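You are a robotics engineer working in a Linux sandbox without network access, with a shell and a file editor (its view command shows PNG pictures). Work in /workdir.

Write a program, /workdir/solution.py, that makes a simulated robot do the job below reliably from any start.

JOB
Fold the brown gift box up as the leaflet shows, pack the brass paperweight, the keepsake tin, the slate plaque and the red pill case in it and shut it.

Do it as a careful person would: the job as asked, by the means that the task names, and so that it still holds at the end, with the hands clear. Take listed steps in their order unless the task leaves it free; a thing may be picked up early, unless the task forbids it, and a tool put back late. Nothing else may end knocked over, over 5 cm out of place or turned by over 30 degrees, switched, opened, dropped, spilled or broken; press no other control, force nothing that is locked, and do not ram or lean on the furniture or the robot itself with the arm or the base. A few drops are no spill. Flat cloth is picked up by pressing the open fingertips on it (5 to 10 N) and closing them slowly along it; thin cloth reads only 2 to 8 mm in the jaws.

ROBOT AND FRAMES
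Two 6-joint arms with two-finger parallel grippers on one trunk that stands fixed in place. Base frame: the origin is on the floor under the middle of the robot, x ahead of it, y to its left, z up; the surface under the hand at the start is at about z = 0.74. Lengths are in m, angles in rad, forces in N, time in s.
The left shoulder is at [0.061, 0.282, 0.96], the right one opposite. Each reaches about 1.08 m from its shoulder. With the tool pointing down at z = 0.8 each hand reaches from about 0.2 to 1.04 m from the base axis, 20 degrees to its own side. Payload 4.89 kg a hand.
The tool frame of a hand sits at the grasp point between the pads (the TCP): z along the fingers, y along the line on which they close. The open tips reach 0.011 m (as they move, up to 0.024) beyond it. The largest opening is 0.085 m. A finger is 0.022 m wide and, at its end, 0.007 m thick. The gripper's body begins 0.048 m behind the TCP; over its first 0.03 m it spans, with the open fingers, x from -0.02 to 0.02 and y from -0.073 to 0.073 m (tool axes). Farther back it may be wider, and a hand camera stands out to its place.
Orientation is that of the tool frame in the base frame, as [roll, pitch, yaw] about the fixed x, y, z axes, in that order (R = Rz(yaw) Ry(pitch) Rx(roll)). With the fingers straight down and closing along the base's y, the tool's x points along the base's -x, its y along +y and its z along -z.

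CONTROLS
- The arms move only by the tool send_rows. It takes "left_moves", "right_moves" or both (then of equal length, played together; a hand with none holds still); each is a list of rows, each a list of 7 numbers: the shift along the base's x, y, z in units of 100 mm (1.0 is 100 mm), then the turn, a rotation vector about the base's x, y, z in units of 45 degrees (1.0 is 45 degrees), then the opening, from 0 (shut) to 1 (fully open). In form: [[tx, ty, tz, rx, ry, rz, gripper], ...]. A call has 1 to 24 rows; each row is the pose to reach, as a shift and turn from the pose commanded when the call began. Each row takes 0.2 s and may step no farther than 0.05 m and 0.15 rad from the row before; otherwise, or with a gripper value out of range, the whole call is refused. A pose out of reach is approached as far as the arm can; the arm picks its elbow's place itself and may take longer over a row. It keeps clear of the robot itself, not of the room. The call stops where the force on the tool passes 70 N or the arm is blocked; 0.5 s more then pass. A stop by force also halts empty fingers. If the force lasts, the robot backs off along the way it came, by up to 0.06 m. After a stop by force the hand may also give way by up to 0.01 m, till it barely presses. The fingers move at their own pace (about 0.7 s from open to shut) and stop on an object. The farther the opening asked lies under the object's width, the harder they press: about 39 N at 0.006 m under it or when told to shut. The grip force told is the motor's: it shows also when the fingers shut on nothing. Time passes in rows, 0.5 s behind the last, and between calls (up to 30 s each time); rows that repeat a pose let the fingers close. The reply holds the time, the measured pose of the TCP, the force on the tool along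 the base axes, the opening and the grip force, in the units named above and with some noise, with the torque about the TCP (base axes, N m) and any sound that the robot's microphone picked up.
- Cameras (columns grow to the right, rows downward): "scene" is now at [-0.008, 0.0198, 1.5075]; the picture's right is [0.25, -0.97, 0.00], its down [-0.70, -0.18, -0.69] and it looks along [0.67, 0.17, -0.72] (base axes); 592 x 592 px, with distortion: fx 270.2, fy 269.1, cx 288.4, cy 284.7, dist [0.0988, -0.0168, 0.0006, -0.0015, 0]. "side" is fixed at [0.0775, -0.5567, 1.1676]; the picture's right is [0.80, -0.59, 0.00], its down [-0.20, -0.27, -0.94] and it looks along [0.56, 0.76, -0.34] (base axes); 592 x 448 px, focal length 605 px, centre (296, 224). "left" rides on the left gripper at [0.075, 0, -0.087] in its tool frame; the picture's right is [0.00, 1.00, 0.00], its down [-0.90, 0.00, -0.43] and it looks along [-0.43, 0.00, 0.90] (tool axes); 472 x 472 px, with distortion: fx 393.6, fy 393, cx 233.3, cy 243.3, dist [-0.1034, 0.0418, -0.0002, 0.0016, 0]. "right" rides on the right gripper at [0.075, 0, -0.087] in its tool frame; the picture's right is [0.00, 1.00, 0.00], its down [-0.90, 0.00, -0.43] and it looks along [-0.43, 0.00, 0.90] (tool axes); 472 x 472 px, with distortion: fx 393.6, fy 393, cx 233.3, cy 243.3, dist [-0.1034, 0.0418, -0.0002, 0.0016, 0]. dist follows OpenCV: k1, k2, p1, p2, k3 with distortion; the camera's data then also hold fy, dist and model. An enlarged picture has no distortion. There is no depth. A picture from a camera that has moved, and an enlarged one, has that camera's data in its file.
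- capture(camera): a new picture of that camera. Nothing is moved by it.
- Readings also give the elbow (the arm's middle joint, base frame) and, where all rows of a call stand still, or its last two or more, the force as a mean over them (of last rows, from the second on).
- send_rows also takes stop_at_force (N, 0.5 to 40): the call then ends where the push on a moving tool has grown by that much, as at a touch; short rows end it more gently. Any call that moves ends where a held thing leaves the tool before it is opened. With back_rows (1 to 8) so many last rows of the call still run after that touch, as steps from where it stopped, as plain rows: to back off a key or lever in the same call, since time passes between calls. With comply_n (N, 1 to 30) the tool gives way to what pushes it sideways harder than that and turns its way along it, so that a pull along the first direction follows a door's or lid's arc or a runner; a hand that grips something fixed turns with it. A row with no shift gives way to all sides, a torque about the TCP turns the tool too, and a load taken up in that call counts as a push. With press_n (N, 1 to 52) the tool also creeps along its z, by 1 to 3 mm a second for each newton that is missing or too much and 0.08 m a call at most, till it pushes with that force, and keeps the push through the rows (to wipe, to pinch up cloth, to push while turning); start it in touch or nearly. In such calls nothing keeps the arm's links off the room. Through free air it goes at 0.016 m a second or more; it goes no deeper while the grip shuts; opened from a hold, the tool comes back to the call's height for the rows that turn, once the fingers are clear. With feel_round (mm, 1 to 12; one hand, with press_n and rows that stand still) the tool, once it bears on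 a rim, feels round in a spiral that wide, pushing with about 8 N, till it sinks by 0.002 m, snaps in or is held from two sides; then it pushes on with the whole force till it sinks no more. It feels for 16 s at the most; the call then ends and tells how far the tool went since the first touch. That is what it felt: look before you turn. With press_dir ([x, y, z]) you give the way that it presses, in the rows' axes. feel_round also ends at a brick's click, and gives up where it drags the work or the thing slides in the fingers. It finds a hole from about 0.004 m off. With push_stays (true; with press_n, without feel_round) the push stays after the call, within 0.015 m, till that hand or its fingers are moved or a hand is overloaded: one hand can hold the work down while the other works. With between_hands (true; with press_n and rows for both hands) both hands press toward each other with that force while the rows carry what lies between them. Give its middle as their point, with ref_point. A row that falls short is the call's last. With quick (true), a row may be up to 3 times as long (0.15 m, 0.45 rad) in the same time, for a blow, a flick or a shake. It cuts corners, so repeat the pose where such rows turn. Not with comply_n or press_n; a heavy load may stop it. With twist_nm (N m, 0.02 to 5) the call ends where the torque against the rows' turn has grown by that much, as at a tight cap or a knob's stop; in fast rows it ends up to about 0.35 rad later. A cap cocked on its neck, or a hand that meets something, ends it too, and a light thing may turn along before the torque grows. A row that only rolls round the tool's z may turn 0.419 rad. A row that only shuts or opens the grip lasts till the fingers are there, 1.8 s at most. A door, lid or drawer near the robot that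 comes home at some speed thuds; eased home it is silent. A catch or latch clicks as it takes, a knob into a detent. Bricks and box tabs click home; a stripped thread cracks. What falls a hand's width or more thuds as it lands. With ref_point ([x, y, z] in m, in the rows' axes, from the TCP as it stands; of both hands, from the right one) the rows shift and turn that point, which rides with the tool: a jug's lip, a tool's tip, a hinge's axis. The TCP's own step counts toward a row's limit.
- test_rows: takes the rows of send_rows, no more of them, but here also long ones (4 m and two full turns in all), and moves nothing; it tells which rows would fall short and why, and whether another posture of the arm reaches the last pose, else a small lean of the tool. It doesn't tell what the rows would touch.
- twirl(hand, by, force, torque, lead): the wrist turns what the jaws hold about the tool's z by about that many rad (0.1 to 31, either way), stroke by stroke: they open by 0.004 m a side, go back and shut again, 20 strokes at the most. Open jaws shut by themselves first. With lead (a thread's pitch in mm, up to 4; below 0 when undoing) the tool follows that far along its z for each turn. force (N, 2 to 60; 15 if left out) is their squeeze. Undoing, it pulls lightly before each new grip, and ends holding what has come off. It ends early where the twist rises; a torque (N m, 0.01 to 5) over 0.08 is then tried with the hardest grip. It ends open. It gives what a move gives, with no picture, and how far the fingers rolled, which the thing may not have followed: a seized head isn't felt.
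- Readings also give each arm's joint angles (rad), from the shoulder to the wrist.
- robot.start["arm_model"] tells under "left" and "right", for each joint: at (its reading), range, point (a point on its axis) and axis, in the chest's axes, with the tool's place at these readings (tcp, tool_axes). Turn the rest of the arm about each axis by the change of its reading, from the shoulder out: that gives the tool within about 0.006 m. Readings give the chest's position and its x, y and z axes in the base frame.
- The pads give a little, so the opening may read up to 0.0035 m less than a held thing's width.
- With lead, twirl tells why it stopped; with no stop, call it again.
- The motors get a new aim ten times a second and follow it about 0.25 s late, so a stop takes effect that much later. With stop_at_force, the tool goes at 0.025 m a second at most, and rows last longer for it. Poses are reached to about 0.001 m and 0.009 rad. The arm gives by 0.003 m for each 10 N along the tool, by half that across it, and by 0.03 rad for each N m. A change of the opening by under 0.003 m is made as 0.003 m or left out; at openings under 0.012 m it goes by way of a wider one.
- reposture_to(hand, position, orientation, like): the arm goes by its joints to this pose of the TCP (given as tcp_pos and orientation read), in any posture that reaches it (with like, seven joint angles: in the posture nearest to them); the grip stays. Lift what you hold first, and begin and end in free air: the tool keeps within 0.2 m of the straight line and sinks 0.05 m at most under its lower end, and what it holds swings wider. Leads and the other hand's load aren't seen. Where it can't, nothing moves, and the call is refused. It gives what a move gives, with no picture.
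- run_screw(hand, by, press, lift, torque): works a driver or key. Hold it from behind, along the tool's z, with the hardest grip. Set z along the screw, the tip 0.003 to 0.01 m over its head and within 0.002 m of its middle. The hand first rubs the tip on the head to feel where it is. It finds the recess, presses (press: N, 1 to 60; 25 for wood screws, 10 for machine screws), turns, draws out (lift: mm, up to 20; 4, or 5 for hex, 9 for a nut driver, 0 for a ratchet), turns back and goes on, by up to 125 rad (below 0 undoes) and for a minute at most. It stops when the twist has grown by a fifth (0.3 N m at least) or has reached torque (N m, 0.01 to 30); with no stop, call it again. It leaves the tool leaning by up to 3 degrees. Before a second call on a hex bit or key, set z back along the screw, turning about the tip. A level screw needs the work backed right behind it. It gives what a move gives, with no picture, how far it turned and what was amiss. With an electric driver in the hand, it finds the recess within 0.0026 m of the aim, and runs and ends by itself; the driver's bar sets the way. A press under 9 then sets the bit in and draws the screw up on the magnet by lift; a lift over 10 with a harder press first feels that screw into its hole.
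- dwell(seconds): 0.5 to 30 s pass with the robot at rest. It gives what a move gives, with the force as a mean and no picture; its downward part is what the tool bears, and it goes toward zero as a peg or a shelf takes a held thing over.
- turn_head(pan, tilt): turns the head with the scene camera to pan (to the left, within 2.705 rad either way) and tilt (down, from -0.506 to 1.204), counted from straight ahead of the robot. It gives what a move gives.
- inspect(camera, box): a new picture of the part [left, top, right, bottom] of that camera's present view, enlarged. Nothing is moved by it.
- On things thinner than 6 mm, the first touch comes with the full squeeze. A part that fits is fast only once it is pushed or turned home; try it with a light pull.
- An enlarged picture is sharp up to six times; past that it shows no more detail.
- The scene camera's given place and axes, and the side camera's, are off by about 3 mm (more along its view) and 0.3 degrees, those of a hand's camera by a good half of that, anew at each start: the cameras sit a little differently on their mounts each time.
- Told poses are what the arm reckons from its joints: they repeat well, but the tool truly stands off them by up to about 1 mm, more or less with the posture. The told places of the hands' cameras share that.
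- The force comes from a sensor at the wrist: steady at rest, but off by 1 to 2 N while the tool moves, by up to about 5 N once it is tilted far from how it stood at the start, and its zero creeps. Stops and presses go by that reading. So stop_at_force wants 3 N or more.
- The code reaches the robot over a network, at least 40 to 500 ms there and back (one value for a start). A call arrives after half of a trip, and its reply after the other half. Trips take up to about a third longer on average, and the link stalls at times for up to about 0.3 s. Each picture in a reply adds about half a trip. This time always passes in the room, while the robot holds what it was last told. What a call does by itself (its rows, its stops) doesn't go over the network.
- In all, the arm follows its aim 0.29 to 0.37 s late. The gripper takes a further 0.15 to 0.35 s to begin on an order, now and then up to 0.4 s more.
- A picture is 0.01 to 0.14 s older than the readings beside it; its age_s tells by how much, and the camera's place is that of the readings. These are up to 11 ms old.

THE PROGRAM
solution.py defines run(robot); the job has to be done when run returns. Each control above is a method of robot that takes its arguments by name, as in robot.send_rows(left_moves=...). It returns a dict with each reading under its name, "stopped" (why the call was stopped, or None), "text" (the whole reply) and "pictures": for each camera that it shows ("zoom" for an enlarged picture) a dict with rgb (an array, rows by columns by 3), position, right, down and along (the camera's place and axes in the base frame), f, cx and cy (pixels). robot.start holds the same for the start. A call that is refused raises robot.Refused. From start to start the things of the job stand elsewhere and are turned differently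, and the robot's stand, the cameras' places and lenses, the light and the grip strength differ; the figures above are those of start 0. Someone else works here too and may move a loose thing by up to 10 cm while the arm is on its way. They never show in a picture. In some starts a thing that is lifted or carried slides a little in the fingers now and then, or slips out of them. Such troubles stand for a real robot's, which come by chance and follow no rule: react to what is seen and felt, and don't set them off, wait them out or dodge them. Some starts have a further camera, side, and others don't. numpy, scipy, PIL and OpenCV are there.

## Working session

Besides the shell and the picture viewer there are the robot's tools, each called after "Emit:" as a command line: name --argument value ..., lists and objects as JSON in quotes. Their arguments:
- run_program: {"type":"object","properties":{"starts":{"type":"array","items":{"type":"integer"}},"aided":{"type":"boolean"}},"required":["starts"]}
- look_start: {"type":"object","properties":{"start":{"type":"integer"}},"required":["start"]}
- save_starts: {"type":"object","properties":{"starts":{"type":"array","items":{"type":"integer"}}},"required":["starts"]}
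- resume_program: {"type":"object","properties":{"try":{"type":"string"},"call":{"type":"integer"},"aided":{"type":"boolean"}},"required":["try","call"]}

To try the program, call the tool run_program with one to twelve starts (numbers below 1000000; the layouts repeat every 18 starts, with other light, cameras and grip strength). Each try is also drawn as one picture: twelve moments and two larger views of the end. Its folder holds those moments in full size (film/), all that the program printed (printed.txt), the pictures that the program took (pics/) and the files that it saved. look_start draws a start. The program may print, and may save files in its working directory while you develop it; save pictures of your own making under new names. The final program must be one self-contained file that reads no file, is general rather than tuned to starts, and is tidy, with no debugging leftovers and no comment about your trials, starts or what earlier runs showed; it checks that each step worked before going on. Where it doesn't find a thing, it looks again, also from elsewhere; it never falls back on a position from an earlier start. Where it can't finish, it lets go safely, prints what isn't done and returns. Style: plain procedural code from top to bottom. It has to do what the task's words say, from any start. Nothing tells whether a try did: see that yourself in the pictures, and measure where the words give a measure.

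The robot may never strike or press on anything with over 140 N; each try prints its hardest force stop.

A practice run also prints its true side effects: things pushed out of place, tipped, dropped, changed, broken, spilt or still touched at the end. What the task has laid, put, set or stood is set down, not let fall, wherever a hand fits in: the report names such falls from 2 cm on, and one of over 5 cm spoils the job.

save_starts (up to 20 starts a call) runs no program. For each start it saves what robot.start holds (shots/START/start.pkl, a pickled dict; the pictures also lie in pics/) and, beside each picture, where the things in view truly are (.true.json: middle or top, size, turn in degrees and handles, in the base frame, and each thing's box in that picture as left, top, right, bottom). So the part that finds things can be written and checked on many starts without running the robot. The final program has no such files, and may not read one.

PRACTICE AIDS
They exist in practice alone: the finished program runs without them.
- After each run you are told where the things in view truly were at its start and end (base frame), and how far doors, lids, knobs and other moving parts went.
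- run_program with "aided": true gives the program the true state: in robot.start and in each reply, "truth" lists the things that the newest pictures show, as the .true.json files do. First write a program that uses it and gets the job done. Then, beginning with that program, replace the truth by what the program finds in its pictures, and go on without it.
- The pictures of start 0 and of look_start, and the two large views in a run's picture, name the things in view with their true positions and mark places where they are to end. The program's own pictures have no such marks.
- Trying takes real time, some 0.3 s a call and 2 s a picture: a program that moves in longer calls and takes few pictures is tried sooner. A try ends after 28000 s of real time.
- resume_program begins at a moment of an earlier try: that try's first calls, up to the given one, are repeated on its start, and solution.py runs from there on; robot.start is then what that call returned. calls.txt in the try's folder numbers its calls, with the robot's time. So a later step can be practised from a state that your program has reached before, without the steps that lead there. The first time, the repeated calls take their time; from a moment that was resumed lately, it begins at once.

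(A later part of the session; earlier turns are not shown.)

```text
truly, parts that move: brown gift box right side turns from 90 (shut) to 0 (open) degrees: -0 at the start, -0 to 145.9 on the way, 89.5 at the end; brown gift box right back ear turns from 90 (shut) to 0 (open) degrees: 0 at the start, -27.1 to 143.3 on the way, 89.7 at the end; brown gift box back wall turns from 90 (shut) to 0 (open) degrees: -0 at the start, -0.3 to 89.4 on the way, 89.4 at the end; brown gift box right front ear turns from 90 (shut) to 0 (open) degrees: -0 at the start, -27.2 to 144.6 on the way, 89.6 at the end; brown gift box front wall turns from 90 (shut) to 0 (open) degrees: -0 at the start, -0 to 90.5 on the way, 89.5 at the end; brown gift box wall top turns from 90 (shut) to 0 (open) degrees: -0 at the start, -1.7 to 87 on the way, 83.9 at the end; brown gift box right lid wing turns from 90 (shut) to 0 (open) degrees: 0 at the start, 0 to 98.7 on the way, 87.9 at the end; brown gift box lid turns from 90 (shut) to 0 (open) degrees: 0 at the start, 0 to 93 on the way, 93 at the end
The box is folded, packed and shut.

start 153: the program ran to its end; ended at 670 s after 315 calls; force stops 0; side effects: none; picture: runs/066_start153/film.png
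truly, at the start (base frame, m): brown gift box middle [0.552, 0.216, 0.741], turned 7.0 degrees; brass paperweight middle [0.733, -0.003, 0.748], turned -144.0 degrees; brown gift box inside top [0.552, 0.218, 0.743], turned 7.0 degrees; keepsake tin middle [0.593, -0.099, 0.749], turned 108.0 degrees; slate plaque middle [0.594, -0.221, 0.748], turned 30.0 degrees; red pill case middle [0.759, -0.108, 0.748], turned 26.0 degrees; blue column middle [0.548, -0.36, 0.767], turned -90.0 degrees; wide foot ring middle [0.598, -0.415, 0.747], turned -90.0 degrees; gold star middle [0.438, -0.38, 0.77], turned -90.0 degrees; silver collar middle [0.513, -0.42, 0.746], turned -90.0 degrees; brown gift box right back ear middle [0.652, 0.33, 0.741], turned to 0.0 degrees (shut 90.0, open 0.0); brown gift box right side middle [0.664, 0.229, 0.741], turned to -0.0 degrees (shut 90.0, open 0.0); brown gift box right lid wing middle [0.63, 0.429, 0.741], turned to 0.0 degrees (shut 90.0, open 0.0); brown gift box back wall middle [0.54, 0.318, 0.741], turned to -0.0 degrees (shut 90.0, open 0.0); award plinth middle [0.55, -0.515, 0.798], turned -90.0 degrees; brown gift box right front ear middle [0.675, 0.128, 0.741], turned to -0.0 degrees (shut 90.0, open 0.0)
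truly, at the end (base frame, m): brown gift box middle [0.47, 0.059, 0.741], turned -91.0 degrees; brass paperweight middle [0.5, 0.06, 0.751], turned 134.0 degrees; brown gift box inside top [0.471, 0.059, 0.743], turned -91.0 degrees; keepsake tin middle [0.445, 0.061, 0.752], turned 66.0 degrees; slate plaque middle [0.473, 0.11, 0.751], turned -1.0 degrees; red pill case middle [0.472, 0.011, 0.751], turned -1.0 degrees; blue column middle [0.548, -0.36, 0.767], turned -90.0 degrees; gold star middle [0.438, -0.38, 0.77], turned -90.0 degrees; brown gift box right side middle [0.468, -0.028, 0.767], turned to 89.5 degrees (shut 90.0, open 0.0); brown gift box right lid wing middle [0.471, -0.024, 0.77], turned to 87.9 degrees (shut 90.0, open 0.0); silver collar middle [0.513, -0.42, 0.746], turned -90.0 degrees; brown gift box left side middle [0.471, 0.145, 0.767], turned to 89.7 degrees (shut 90.0, open 0.0); brown gift box left lid wing middle [0.474, 0.141, 0.77], turned to 87.9 degrees (shut 90.0, open 0.0); wide foot ring middle [0.598, -0.415, 0.747], turned -90.0 degrees; brown gift box right back ear middle [0.542, -0.001, 0.767], turned to 89.6 degrees (shut 90.0, open 0.0); brown gift box right front ear middle [0.395, 0.003, 0.767], turned to 89.6 degrees (shut 90.0, open 0.0)
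truly, parts that move: brown gift box right back ear turns from 90 (shut) to 0 (open) degrees: 0 at the start, -27.9 to 144.4 on the way, 89.6 at the end; brown gift box right side turns from 90 (shut) to 0 (open) degrees: -0 at the start, -0 to 146.6 on the way, 89.5 at the end; brown gift box right lid wing turns from 90 (shut) to 0 (open) degrees: 0 at the start, 0 to 98.4 on the way, 87.9 at the end; brown gift box back wall turns from 90 (shut) to 0 (open) degrees: -0 at the start, -0.7 to 89.5 on the way, 89.5 at the end; brown gift box right front ear turns from 90 (shut) to 0 (open) degrees: -0 at the start, -27.9 to 144.7 on the way, 89.6 at the end; brown gift box left lid wing turns from 90 (shut) to 0 (open) degrees: 0 at the start, 0 to 95.1 on the way, 87.9 at the end; brown gift box left back ear turns from 90 (shut) to 0 (open) degrees: 0 at the start, -27.9 to 145.9 on the way, 90 at the end; brown gift box lid turns from 90 (shut) to 0 (open) degrees: 0 at the start, 0 to 92.9 on the way, 92.9 at the end
The box is folded, packed and shut.

start 154: the program ran to its end; ended at 619 s after 299 calls; force stops 0; side effects: none; picture: runs/066_start154/film.png
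truly, at the start (base frame, m): brown gift box middle [0.588, 0.115, 0.741], turned 41.0 degrees; brass paperweight middle [0.538, -0.118, 0.748], turned 59.0 degrees; brown gift box inside top [0.587, 0.116, 0.743], turned 41.0 degrees; keepsake tin middle [0.67, -0.291, 0.749], turned 58.0 degrees; slate plaque middle [0.656, -0.206, 0.748], turned -173.0 degrees; red pill case middle [0.481, -0.285, 0.748], turned -95.0 degrees; blue column middle [0.548, -0.51, 0.767], turned -90.0 degrees; wide foot ring middle [0.598, -0.565, 0.747], turned -90.0 degrees; silver collar middle [0.513, -0.57, 0.746], turned -90.0 degrees; gold star middle [0.438, -0.53, 0.77], turned -90.0 degrees; brown gift box back wall middle [0.521, 0.192, 0.741], turned to -0.0 degrees (shut 90.0, open 0.0); brown gift box left side middle [0.503, 0.041, 0.741], turned to -0.0 degrees (shut 90.0, open 0.0); brown gift box left back ear middle [0.437, 0.118, 0.741], turned to 0.0 degrees (shut 90.0, open 0.0); award plinth middle [0.55, -0.665, 0.798], turned -90.0 degrees; brown gift box front wall middle [0.655, 0.038, 0.741], turned to -0.0 degrees (shut 90.0, open 0.0); brown gift box right side middle [0.673, 0.188, 0.741], turned to -0.0 degrees (shut 90.0, open 0.0)
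truly, at the end (base frame, m): brown gift box middle [0.468, 0.055, 0.741], turned -93.0 degrees; brass paperweight middle [0.499, 0.055, 0.751], turned -12.0 degrees; brown gift box inside top [0.469, 0.055, 0.743], turned -93.0 degrees; keepsake tin middle [0.443, 0.058, 0.752], turned -24.0 degrees; slate plaque middle [0.472, 0.106, 0.751], turned 176.0 degrees; red pill case middle [0.467, 0.007, 0.751], turned -3.0 degrees; brown gift box right side middle [0.464, -0.031, 0.767], turned to 89.7 degrees (shut 90.0, open 0.0); brown gift box right lid wing middle [0.467, -0.027, 0.77], turned to 87.9 degrees (shut 90.0, open 0.0); brown gift box left side middle [0.471, 0.142, 0.767], turned to 90.0 degrees (shut 90.0, open 0.0); brown gift box left lid wing middle [0.475, 0.138, 0.77], turned to 88.0 degrees (shut 90.0, open 0.0); brown gift box right back ear middle [0.538, -0.006, 0.767], turned to 89.6 degrees (shut 90.0, open 0.0); brown gift box right front ear middle [0.392, 0.001, 0.767], turned to 89.6 degrees (shut 90.0, open 0.0); wheel guard middle [0.518, 0.635, 0.773], turned 0.0 degrees; brown gift box left back ear middle [0.544, 0.11, 0.767], turned to 89.6 degrees (shut 90.0, open 0.0); brown gift box left front ear middle [0.397, 0.116, 0.767], turned to 89.6 degrees (shut 90.0, open 0.0); brown gift box lid middle [0.473, 0.055, 0.79], turned to 93.1 degrees (shut 90.0, open 0.0)
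truly, parts that move: brown gift box back wall turns from 90 (shut) to 0 (open) degrees: -0 at the start, -1.1 to 89.2 on the way, 89.2 at the end; brown gift box left side turns from 90 (shut) to 0 (open) degrees: -0 at the start, -0 to 146.7 on the way, 90 at the end; brown gift box left back ear turns from 90 (shut) to 0 (open) degrees: 0 at the start, -27.9 to 143.3 on the way, 89.6 at the end; brown gift box front wall turns from 90 (shut) to 0 (open) degrees: -0 at the start, -0 to 90.5 on the way, 89.4 at the end; brown gift box right side turns from 90 (shut) to 0 (open) degrees: -0 at the start, -0 to 145.9 on the way, 89.7 at the end; brown gift box lid flap turns from 90 (shut) to 0 (open) degrees: 0 at the start, 0 to 151.1 on the way, 89.4 at the end; brown gift box lid turns from 90 (shut) to 0 (open) degrees: 0 at the start, 0 to 93.1 on the way, 93.1 at the end; brown gift box right lid wing turns from 90 (shut) to 0 (open) degrees: 0 at the start, 0 to 96.7 on the way, 87.9 at the end
The box is folded, packed and shut.

start 155: the program ran to its end; ended at 667 s after 311 calls; force stops 0; side effects: none; picture: runs/066_start155/film.png
truly, at the start (base frame, m): brown gift box middle [0.597, 0.229, 0.741], turned 0.0 degrees; brass paperweight middle [0.488, -0.027, 0.748], turned 24.0 degrees; brown gift box inside top [0.597, 0.231, 0.743], turned 0.0 degrees; keepsake tin middle [0.834, -0.032, 0.749], turned 36.0 degrees; slate plaque middle [0.748, 0.023, 0.748], turned 46.0 degrees; red pill case middle [0.743, -0.161, 0.748], turned -147.0 degrees; blue column middle [0.598, -0.36, 0.767], turned -90.0 degrees; brown gift box back wall middle [0.597, 0.331, 0.741], turned to -0.0 degrees (shut 90.0, open 0.0);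 brown gift box left back ear middle [0.485, 0.331, 0.741], turned to 0.0 degrees (shut 90.0, open 0.0); brown gift box left side middle [0.485, 0.23, 0.741], turned to -0.0 degrees (shut 90.0, open 0.0); wide foot ring middle [0.648, -0.415, 0.747], turned -90.0 degrees; brown gift box lid middle [0.598, 0.428, 0.741], turned to 0.0 degrees (shut 90.0, open 0.0); brown gift box right back ear middle [0.709, 0.331, 0.741], turned to 0.0 degrees (shut 90.0, open 0.0); brown gift box right side middle [0.709, 0.229, 0.741], turned to -0.0 degrees (shut 90.0, open 0.0); brown gift box left lid wing middle [0.496, 0.432, 0.741], turned to 0.0 degrees (shut 90.0, open 0.0); brown gift box front wall middle [0.596, 0.127, 0.741], turned to -0.0 degrees (shut 90.0, open 0.0)
truly, at the end (base frame, m): brown gift box middle [0.468, 0.054, 0.741], turned -92.0 degrees; brass paperweight middle [0.501, 0.052, 0.751], turned -59.0 degrees; brown gift box inside top [0.47, 0.054, 0.743], turned -92.0 degrees; keepsake tin middle [0.444, 0.055, 0.752], turned -46.0 degrees; slate plaque middle [0.472, 0.104, 0.751], turned -3.0 degrees; red pill case middle [0.469, 0.005, 0.751], turned 178.0 degrees; gold star middle [0.488, -0.38, 0.77], turned -90.0 degrees; blue column middle [0.598, -0.36, 0.767], turned -90.0 degrees; brown gift box right side middle [0.465, -0.032, 0.767], turned to 89.7 degrees (shut 90.0, open 0.0); brown gift box right lid wing middle [0.468, -0.029, 0.77], turned to 87.9 degrees (shut 90.0, open 0.0); brown gift box left side middle [0.472, 0.141, 0.767], turned to 89.8 degrees (shut 90.0, open 0.0); silver collar middle [0.563, -0.42, 0.746], turned -90.0 degrees; brown gift box left lid wing middle [0.475, 0.137, 0.77], turned to 87.9 degrees (shut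 90.0, open 0.0); brown gift box right back ear middle [0.539, -0.007, 0.767], turned to 89.6 degrees (shut 90.0, open 0.0); brown gift box right front ear middle [0.393, 0.0, 0.767], turned to 89.6 degrees (shut 90.0, open 0.0); brown gift box left front ear middle [0.398, 0.115, 0.767], turned to 89.6 degrees (shut 90.0, open 0.0)
truly, parts that move: brown gift box back wall turns from 90 (shut) to 0 (open) degrees: -0 at the start, -0.5 to 89.6 on the way, 89.6 at the end; brown gift box left back ear turns from 90 (shut) to 0 (open) degrees: 0 at the start, -27.9 to 143.3 on the way, 90 at the end; brown gift box left side turns from 90 (shut) to 0 (open) degrees: -0 at the start, -0 to 146.8 on the way, 89.8 at the end; brown gift box lid turns from 90 (shut) to 0 (open) degrees: 0 at the start, 0 to 92.9 on the way, 92.9 at the end; brown gift box right back ear turns from 90 (shut) to 0 (open) degrees: 0 at the start, -26.8 to 144.7 on the way, 89.6 at the end; brown gift box right side turns from 90 (shut) to 0 (open) degrees: -0 at the start, -0 to 145.8 on the way, 89.7 at the end; brown gift box left lid wing turns from 90 (shut) to 0 (open) degrees: 0 at the start, 0 to 100.3 on the way, 87.9 at the end; brown gift box front wall turns from 90 (shut) to 0 (open) degrees: -0 at the start, -0 to 90.5 on the way, 89.4 at the end
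The box is folded, packed and shut.

start 156: the program ran to its end; ended at 643 s after 323 calls; force stops 0; side effects: none; picture: runs/066_start156/film.png
truly, at the start (base frame, m): brown gift box middle [0.53, 0.162, 0.741], turned 91.0 degrees; brass paperweight middle [0.534, -0.017, 0.748], turned 153.0 degrees; brown gift box inside top [0.528, 0.162, 0.743], turned 91.0 degrees; keepsake tin middle [0.71, -0.155, 0.749], turned 45.0 degrees; slate plaque middle [0.819, 0.012, 0.748], turned 62.0 degrees; red pill case middle [0.603, -0.027, 0.748], turned -87.0 degrees; brown gift box right front ear middle [0.63, 0.276, 0.741], turned to -0.0 degrees (shut 90.0, open 0.0); brown gift box right side middle [0.527, 0.274, 0.741], turned to -0.0 degrees (shut 90.0, open 0.0); brown gift box front wall middle [0.632, 0.164, 0.741], turned to -0.0 degrees (shut 90.0, open 0.0); brown gift box wall top middle [0.661, 0.165, 0.741], turned to -0.0 degrees (shut 90.0, open 0.0); brown gift box inner wall middle [0.689, 0.166, 0.741], turned to -0.0 degrees (shut 90.0, open 0.0); brown gift box right back ear middle [0.426, 0.272, 0.741], turned to 0.0 degrees (shut 90.0, open 0.0); brown gift box back wall middle [0.428, 0.16, 0.741], turned to -0.0 degrees (shut 90.0, open 0.0); brown gift box left front ear middle [0.635, 0.052, 0.741], turned to -0.0 degrees (shut 90.0, open 0.0); brown gift box left side middle [0.532, 0.05, 0.741], turned to -0.0 degrees (shut 90.0, open 0.0); brown gift box left back ear middle [0.43, 0.048, 0.741], turned to 0.0 degrees (shut 90.0, open 0.0)
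truly, at the end (base frame, m): brown gift box middle [0.468, 0.062, 0.741], turned -91.0 degrees; brass paperweight middle [0.499, 0.063, 0.751], turned 113.0 degrees; brown gift box inside top [0.47, 0.062, 0.743], turned -91.0 degrees; keepsake tin middle [0.443, 0.064, 0.752], turned -27.0 degrees; slate plaque middle [0.469, 0.113, 0.751], turned -1.0 degrees; red pill case middle [0.468, 0.014, 0.751], turned -1.0 degrees; gold star middle [0.488, -0.38, 0.77], turned -90.0 degrees; blue column middle [0.598, -0.36, 0.767], turned -90.0 degrees; brown gift box right side middle [0.467, -0.025, 0.767], turned to 89.6 degrees (shut 90.0, open 0.0); brown gift box right lid wing middle [0.47, -0.021, 0.771], turned to 87.9 degrees (shut 90.0, open 0.0); brown gift box left side middle [0.469, 0.148, 0.767], turned to 89.9 degrees (shut 90.0, open 0.0); brown gift box left lid wing middle [0.472, 0.144, 0.771], turned to 87.9 degrees (shut 90.0, open 0.0); silver collar middle [0.563, -0.42, 0.746], turned -90.0 degrees; brown gift box right back ear middle [0.541, 0.003, 0.767], turned to 89.6 degrees (shut 90.0, open 0.0); brown gift box right front ear middle [0.394, 0.005, 0.767], turned to 89.6 degrees (shut 90.0, open 0.0); brown gift box left back ear middle [0.542, 0.119, 0.767], turned to 89.6 degrees (shut 90.0, open 0.0)
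truly, parts that move: brown gift box right front ear turns from 90 (shut) to 0 (open) degrees: -0 at the start, -27.5 to 144.4 on the way, 89.6 at the end; brown gift box right side turns from 90 (shut) to 0 (open) degrees: -0 at the start, -0 to 146.1 on the way, 89.6 at the end; brown gift box front wall turns from 90 (shut) to 0 (open) degrees: -0 at the start, -0 to 90.5 on the way, 89.4 at the end; brown gift box wall top turns from 90 (shut) to 0 (open) degrees: -0 at the start, -1.4 to 93.8 on the way, 90.7 at the end; brown gift box inner wall turns from 90 (shut) to 0 (open) degrees: -0 at the start, -0 to 132.1 on the way, 88.5 at the end; brown gift box right back ear turns from 90 (shut) to 0 (open) degrees: 0 at the start, -27.5 to 146 on the way, 89.6 at the end; brown gift box back wall turns from 90 (shut) to 0 (open) degrees: -0 at the start, -1.1 to 89.4 on the way, 89.4 at the end; brown gift box left front ear turns from 90 (shut) to 0 (open) degrees: -0 at the start, -27.6 to 146 on the way, 89.6 at the end
The box is folded, packed and shut.

start 157: the program ran to its end; ended at 723 s after 319 calls; force stops 0; side effects: none; picture: runs/066_start157/film.png
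truly, at the start (base frame, m): brown gift box middle [0.673, 0.218, 0.741], turned 54.0 degrees; brass paperweight middle [0.749, -0.178, 0.748], turned 12.0 degrees; brown gift box inside top [0.672, 0.219, 0.743], turned 54.0 degrees; keepsake tin middle [0.716, -0.019, 0.749], turned -2.0 degrees; slate plaque middle [0.637, -0.086, 0.748], turned -125.0 degrees; red pill case middle [0.531, 0.049, 0.748], turned -154.0 degrees; brown gift box back wall middle [0.59, 0.278, 0.741], turned to -0.0 degrees (shut 90.0, open 0.0); brown gift box left back ear middle [0.525, 0.187, 0.741], turned to 0.0 degrees (shut 90.0, open 0.0); brown gift box lid middle [0.512, 0.335, 0.741], turned to 0.0 degrees (shut 90.0, open 0.0); blue column middle [0.598, -0.41, 0.767], turned -90.0 degrees; brown gift box left side middle [0.607, 0.127, 0.741], turned to -0.0 degrees (shut 90.0, open 0.0); brown gift box right back ear middle [0.657, 0.368, 0.741], turned to 0.0 degrees (shut 90.0, open 0.0); gold star middle [0.488, -0.43, 0.77], turned -90.0 degrees; brown gift box left lid wing middle [0.45, 0.255, 0.741], turned to 0.0 degrees (shut 90.0, open 0.0); brown gift box right side middle [0.739, 0.309, 0.741], turned to -0.0 degrees (shut 90.0, open 0.0); brown gift box right lid wing middle [0.569, 0.419, 0.741], turned to 0.0 degrees (shut 90.0, open 0.0)
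truly, at the end (base frame, m): brown gift box middle [0.469, 0.055, 0.741], turned -92.0 degrees; brass paperweight middle [0.5, 0.054, 0.751], turned -40.0 degrees; brown gift box inside top [0.471, 0.055, 0.743], turned -92.0 degrees; keepsake tin middle [0.443, 0.057, 0.752], turned -83.0 degrees; slate plaque middle [0.471, 0.106, 0.751], turned 179.0 degrees; red pill case middle [0.469, 0.006, 0.751], turned 178.0 degrees; brown gift box right side middle [0.466, -0.031, 0.767], turned to 89.6 degrees (shut 90.0, open 0.0); brown gift box right lid wing middle [0.469, -0.028, 0.77], turned to 87.9 degrees (shut 90.0, open 0.0); gold star middle [0.488, -0.43, 0.77], turned -90.0 degrees; blue column middle [0.598, -0.41, 0.767], turned -90.0 degrees; brown gift box left side middle [0.472, 0.142, 0.767], turned to 90.0 degrees (shut 90.0, open 0.0); brown gift box left lid wing middle [0.474, 0.138, 0.77], turned to 88.0 degrees (shut 90.0, open 0.0); brown gift box right back ear middle [0.541, -0.005, 0.767], turned to 89.8 degrees (shut 90.0, open 0.0); brown gift box right front ear middle [0.394, 0.0, 0.767], turned to 89.6 degrees (shut 90.0, open 0.0); brown gift box left back ear middle [0.544, 0.111, 0.767], turned to 89.8 degrees (shut 90.0, open 0.0); brown gift box left front ear middle [0.398, 0.115, 0.767], turned to 89.6 degrees (shut 90.0, open 0.0)
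truly, parts that move: brown gift box back wall turns from 90 (shut) to 0 (open) degrees: -0 at the start, -1 to 90.3 on the way, 90.3 at the end; brown gift box left back ear turns from 90 (shut) to 0 (open) degrees: 0 at the start, -27.9 to 144.7 on the way, 89.8 at the end; brown gift box lid turns from 90 (shut) to 0 (open) degrees: 0 at the start, 0 to 92.3 on the way, 92.3 at the end; brown gift box left side turns from 90 (shut) to 0 (open) degrees: -0 at the start, -0 to 146.7 on the way, 90 at the end; brown gift box right back ear turns from 90 (shut) to 0 (open) degrees: 0 at the start, -27.5 to 145.4 on the way, 89.8 at the end; brown gift box left lid wing turns from 90 (shut) to 0 (open) degrees: 0 at the start, 0 to 102.5 on the way, 88 at the end; brown gift box right side turns from 90 (shut) to 0 (open) degrees: -0 at the start, -0 to 146.1 on the way, 89.6 at the end; brown gift box right lid wing turns from 90 (shut) to 0 (open) degrees: 0 at the start, 0 to 95.2 on the way, 87.9 at the end
The box is folded, packed and shut.

start 158: the program ran to its end; ended at 596 s after 303 calls; force stops 0; side effects: none; picture: runs/066_start158/film.png
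truly, at the start (base frame, m): brown gift box middle [0.596, 0.161, 0.741], turned 163.0 degrees; brass paperweight middle [0.7, -0.066, 0.748], turned 115.0 degrees; brown gift box inside top [0.595, 0.159, 0.743], turned 163.0 degrees; keepsake tin middle [0.786, -0.135, 0.749], turned 34.0 degrees; slate plaque middle [0.79, -0.053, 0.748], turned -102.0 degrees; red pill case middle [0.625, -0.28, 0.748], turned -117.0 degrees; brown gift box front wall middle [0.626, 0.258, 0.741], turned to -0.0 degrees (shut 90.0, open 0.0); brown gift box wall top middle [0.635, 0.286, 0.741], turned to -0.0 degrees (shut 90.0, open 0.0); brown gift box inner wall middle [0.643, 0.313, 0.741], turned to -0.0 degrees (shut 90.0, open 0.0); brown gift box left front ear middle [0.733, 0.225, 0.741], turned to -0.0 degrees (shut 90.0, open 0.0); brown gift box left side middle [0.703, 0.127, 0.741], turned to -0.0 degrees (shut 90.0, open 0.0); brown gift box right front ear middle [0.519, 0.292, 0.741], turned to -0.0 degrees (shut 90.0, open 0.0); brown gift box right side middle [0.489, 0.195, 0.741], turned to -0.0 degrees (shut 90.0, open 0.0); blue column middle [0.648, -0.46, 0.767], turned -90.0 degrees; brown gift box lid flap middle [0.508, -0.117, 0.741], turned to 0.0 degrees (shut 90.0, open 0.0); box leaflet middle [0.936, 0.383, 0.873], turned -84.0 degrees
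truly, at the end (base frame, m): brown gift box middle [0.466, 0.058, 0.741], turned -92.0 degrees; brass paperweight middle [0.497, 0.059, 0.751], turned 62.0 degrees; brown gift box inside top [0.468, 0.058, 0.743], turned -92.0 degrees; keepsake tin middle [0.44, 0.062, 0.752], turned -19.0 degrees; slate plaque middle [0.469, 0.111, 0.751], turned 177.0 degrees; red pill case middle [0.464, 0.013, 0.751], turned 178.0 degrees; brown gift box right side middle [0.463, -0.029, 0.767], turned to 89.5 degrees (shut 90.0, open 0.0); brown gift box right lid wing middle [0.465, -0.025, 0.77], turned to 87.9 degrees (shut 90.0, open 0.0); brown gift box left side middle [0.469, 0.144, 0.767], turned to 89.8 degrees (shut 90.0, open 0.0); brown gift box left lid wing middle [0.471, 0.14, 0.77], turned to 87.9 degrees (shut 90.0, open 0.0); brown gift box right back ear middle [0.537, -0.003, 0.767], turned to 89.9 degrees (shut 90.0, open 0.0); brown gift box right front ear middle [0.391, 0.003, 0.767], turned to 89.6 degrees (shut 90.0, open 0.0); brown gift box left back ear middle [0.541, 0.113, 0.767], turned to 89.9 degrees (shut 90.0, open 0.0); gold star middle [0.538, -0.48, 0.77], turned -90.0 degrees; brown gift box left front ear middle [0.394, 0.118, 0.767], turned to 89.6 degrees (shut 90.0, open 0.0); brown gift box lid middle [0.471, 0.058, 0.789], turned to 92.2 degrees (shut 90.0, open 0.0)
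truly, parts that move: brown gift box front wall turns from 90 (shut) to 0 (open) degrees: -0 at the start, -0 to 90.5 on the way, 89.5 at the end; brown gift box wall top turns from 90 (shut) to 0 (open) degrees: -0 at the start, -1.5 to 95.2 on the way, 93 at the end; brown gift box inner wall turns from 90 (shut) to 0 (open) degrees: -0 at the start, -0 to 133.2 on the way, 86.2 at the end; brown gift box left front ear turns from 90 (shut) to 0 (open) degrees: -0 at the start, -27.9 to 144.2 on the way, 89.6 at the end; brown gift box left side turns from 90 (shut) to 0 (open) degrees: -0 at the start, -0 to 146.6 on the way, 89.8 at the end; brown gift box right front ear turns from 90 (shut) to 0 (open) degrees: -0 at the start, -27.9 to 143.4 on the way, 89.6 at the end; brown gift box right side turns from 90 (shut) to 0 (open) degrees: -0 at the start, -0 to 146.7 on the way, 89.5 at the end; brown gift box lid flap turns from 90 (shut) to 0 (open) degrees: 0 at the start, 0 to 154 on the way, 91.1 at the end
The box is folded, packed and shut.
```

```bash
cd /workdir && cmp solution.py dev/good_066.py && echo same; for d in runs/066_start*; do echo "== $d"; cat $d/printed.txt | head -20; done
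```

```text
same
== runs/066_start147
The box is folded, packed and shut.
== runs/066_start148
The box is folded, packed and shut.
== runs/066_start149
The box is folded, packed and shut.
== runs/066_start150
The box is folded, packed and shut.
== runs/066_start151
The box is folded, packed and shut.
== runs/066_start152
The box is folded, packed and shut.
== runs/066_start153
The box is folded, packed and shut.
== runs/066_start154
The box is folded, packed and shut.
== runs/066_start155
The box is folded, packed and shut.
== runs/066_start156
The box is folded, packed and shut.
== runs/066_start157
The box is folded, packed and shut.
== runs/066_start158
The box is folded, packed and shut.
```

View /workdir/runs/066_start148/film.png

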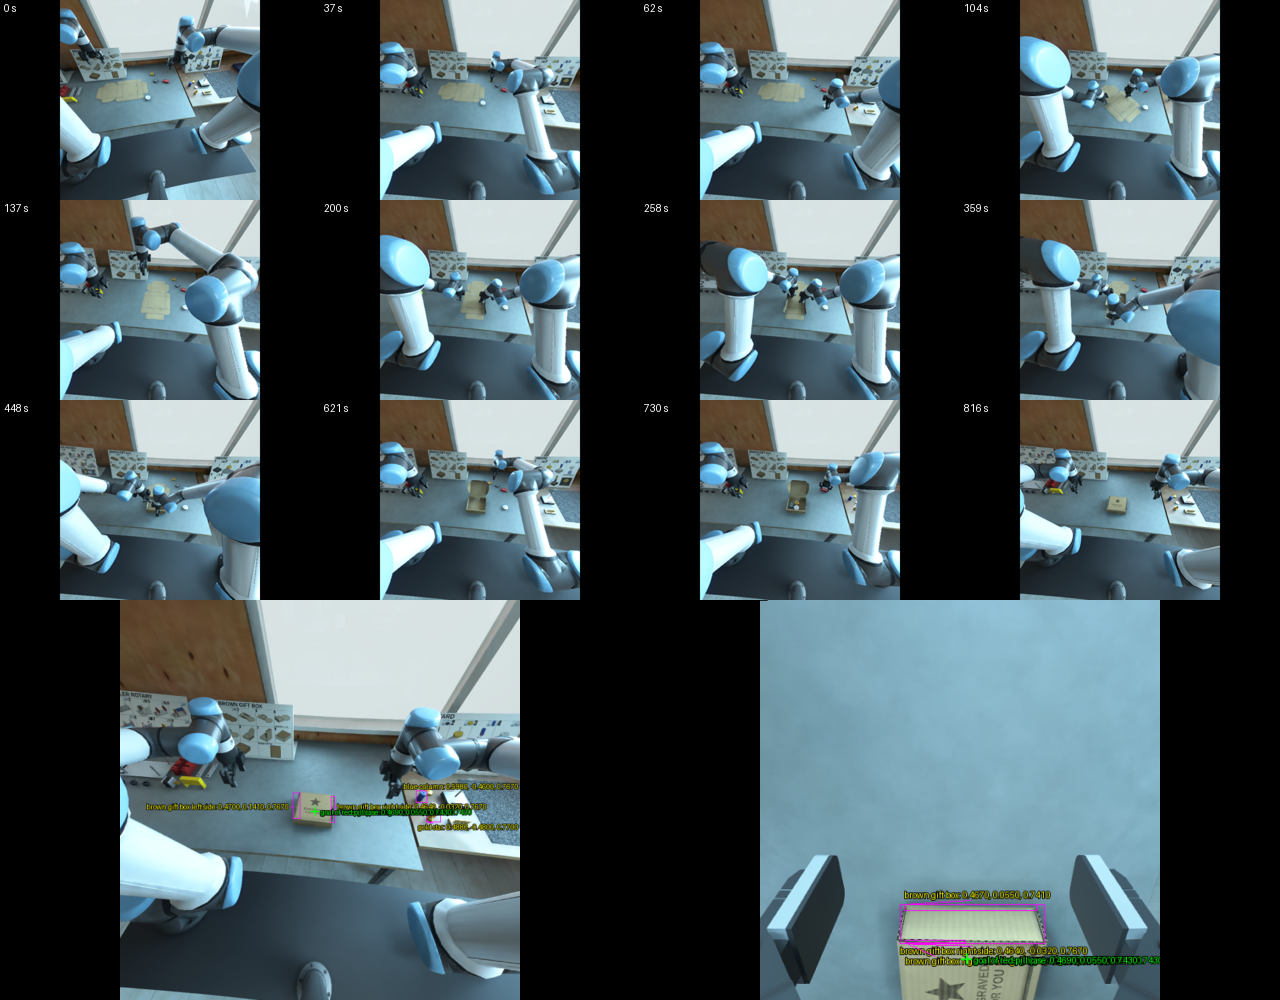

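View /workdir/runs/066_start151/film.png

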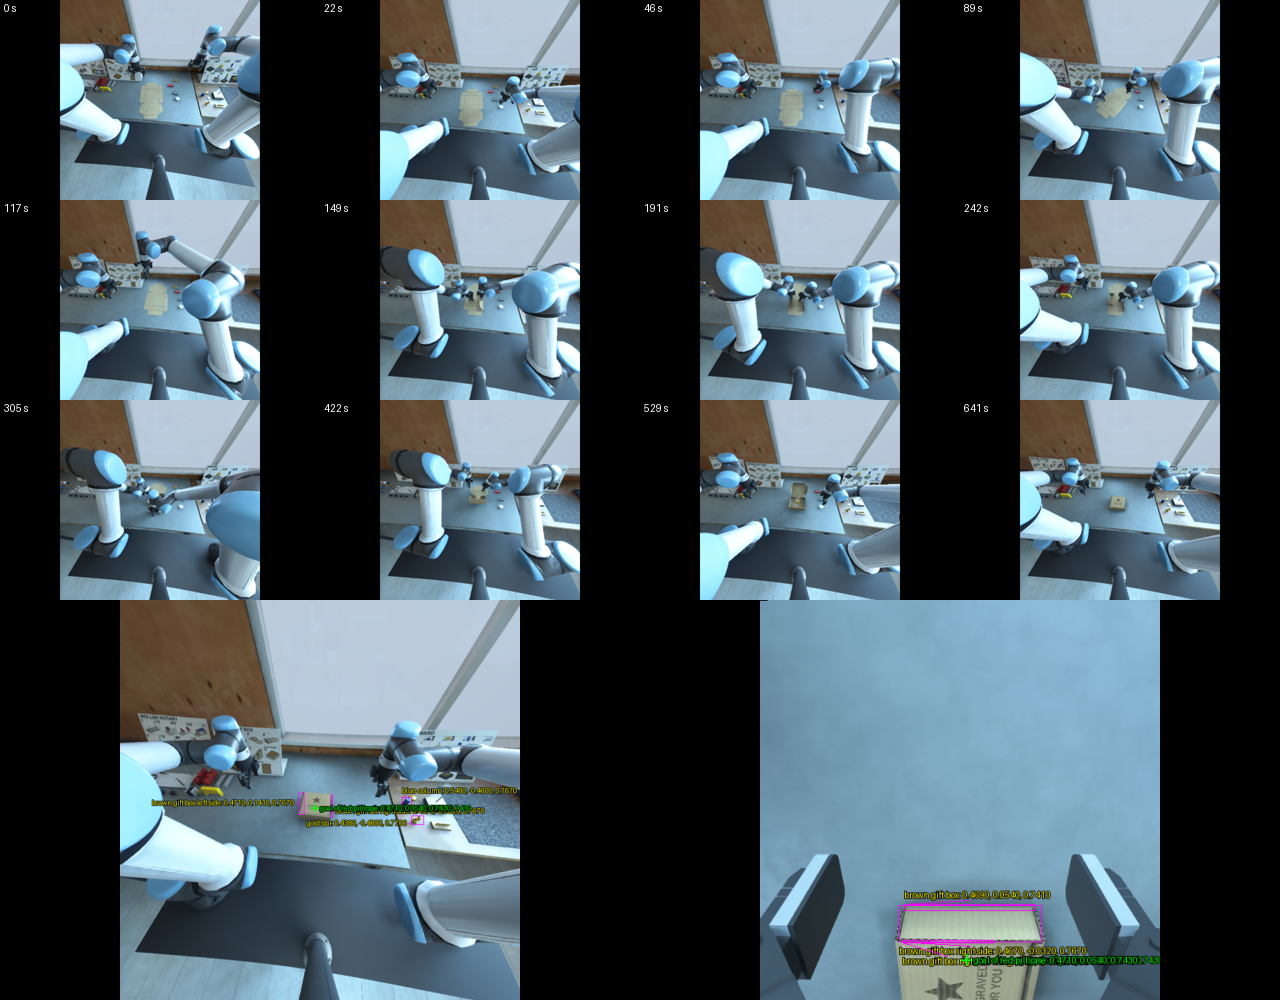

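```bash
cd /workdir && ls runs/066_start148 runs/066_start148/film && head -5 runs/066_start148/calls.txt && python3 - <<'E'
from PIL import Image, ImageDraw
import glob
ds=sorted(glob.glob('runs/066_start*'))
W=Image.new('RGB',(4*400,3*420))
for i,d in enumerate(ds):
    fs=sorted(glob.glob(d+'/film/*'))
    im=Image.open(d+'/film.png').convert('RGB')
    last=[f for f in fs if f.endswith(('.png','.jpg'))]
    a=Image.open(last[-1]).convert('RGB')
    print(d,last[-1],a.size)
E
grep -c "" runs/066_start*/calls.txt; grep -il "left the tool\|slipp\|thud\|crack" runs/066_start*/calls.txt
```

```text
runs/066_start148:
calls.txt
film
film.png
pics
printed.txt
solution.py

runs/066_start148/film:
00_0s.png
01_37s.png
02_62s.png
03_104s.png
04_137s.png
05_200s.png
06_258s.png
07_359s.png
08_448s.png
09_621s.png
10_730s.png
11_816s.png
1 3.4 s send_rows
2 5.0 s turn_head
3 5.6 s capture
4 6.8 s inspect
5 8.9 s send_rows
runs/066_start147 runs/066_start147/film/11_670s.png (640, 400)
runs/066_start148 runs/066_start148/film/11_816s.png (640, 400)
runs/066_start149 runs/066_start149/film/11_748s.png (640, 400)
runs/066_start150 runs/066_start150/film/11_713s.png (640, 400)
runs/066_start151 runs/066_start151/film/11_641s.png (640, 400)
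runs/066_start152 runs/066_start152/film/11_651s.png (640, 400)
runs/066_start153 runs/066_start153/film/11_670s.png (640, 400)
runs/066_start154 runs/066_start154/film/11_619s.png (640, 400)
runs/066_start155 runs/066_start155/film/11_667s.png (640, 400)
runs/066_start156 runs/066_start156/film/11_643s.png (640, 400)
runs/066_start157 runs/066_start157/film/11_723s.png (640, 400)
runs/066_start158 runs/066_start158/film/11_596s.png (640, 400)
runs/066_start147/calls.txt:336
runs/066_start148/calls.txt:330
runs/066_start149/calls.txt:329
runs/066_start150/calls.txt:315
runs/066_start151/calls.txt:327
runs/066_start152/calls.txt:336
runs/066_start153/calls.txt:315
runs/066_start154/calls.txt:299
runs/066_start155/calls.txt:311
runs/066_start156/calls.txt:323
runs/066_start157/calls.txt:319
runs/066_start158/calls.txt:303
```

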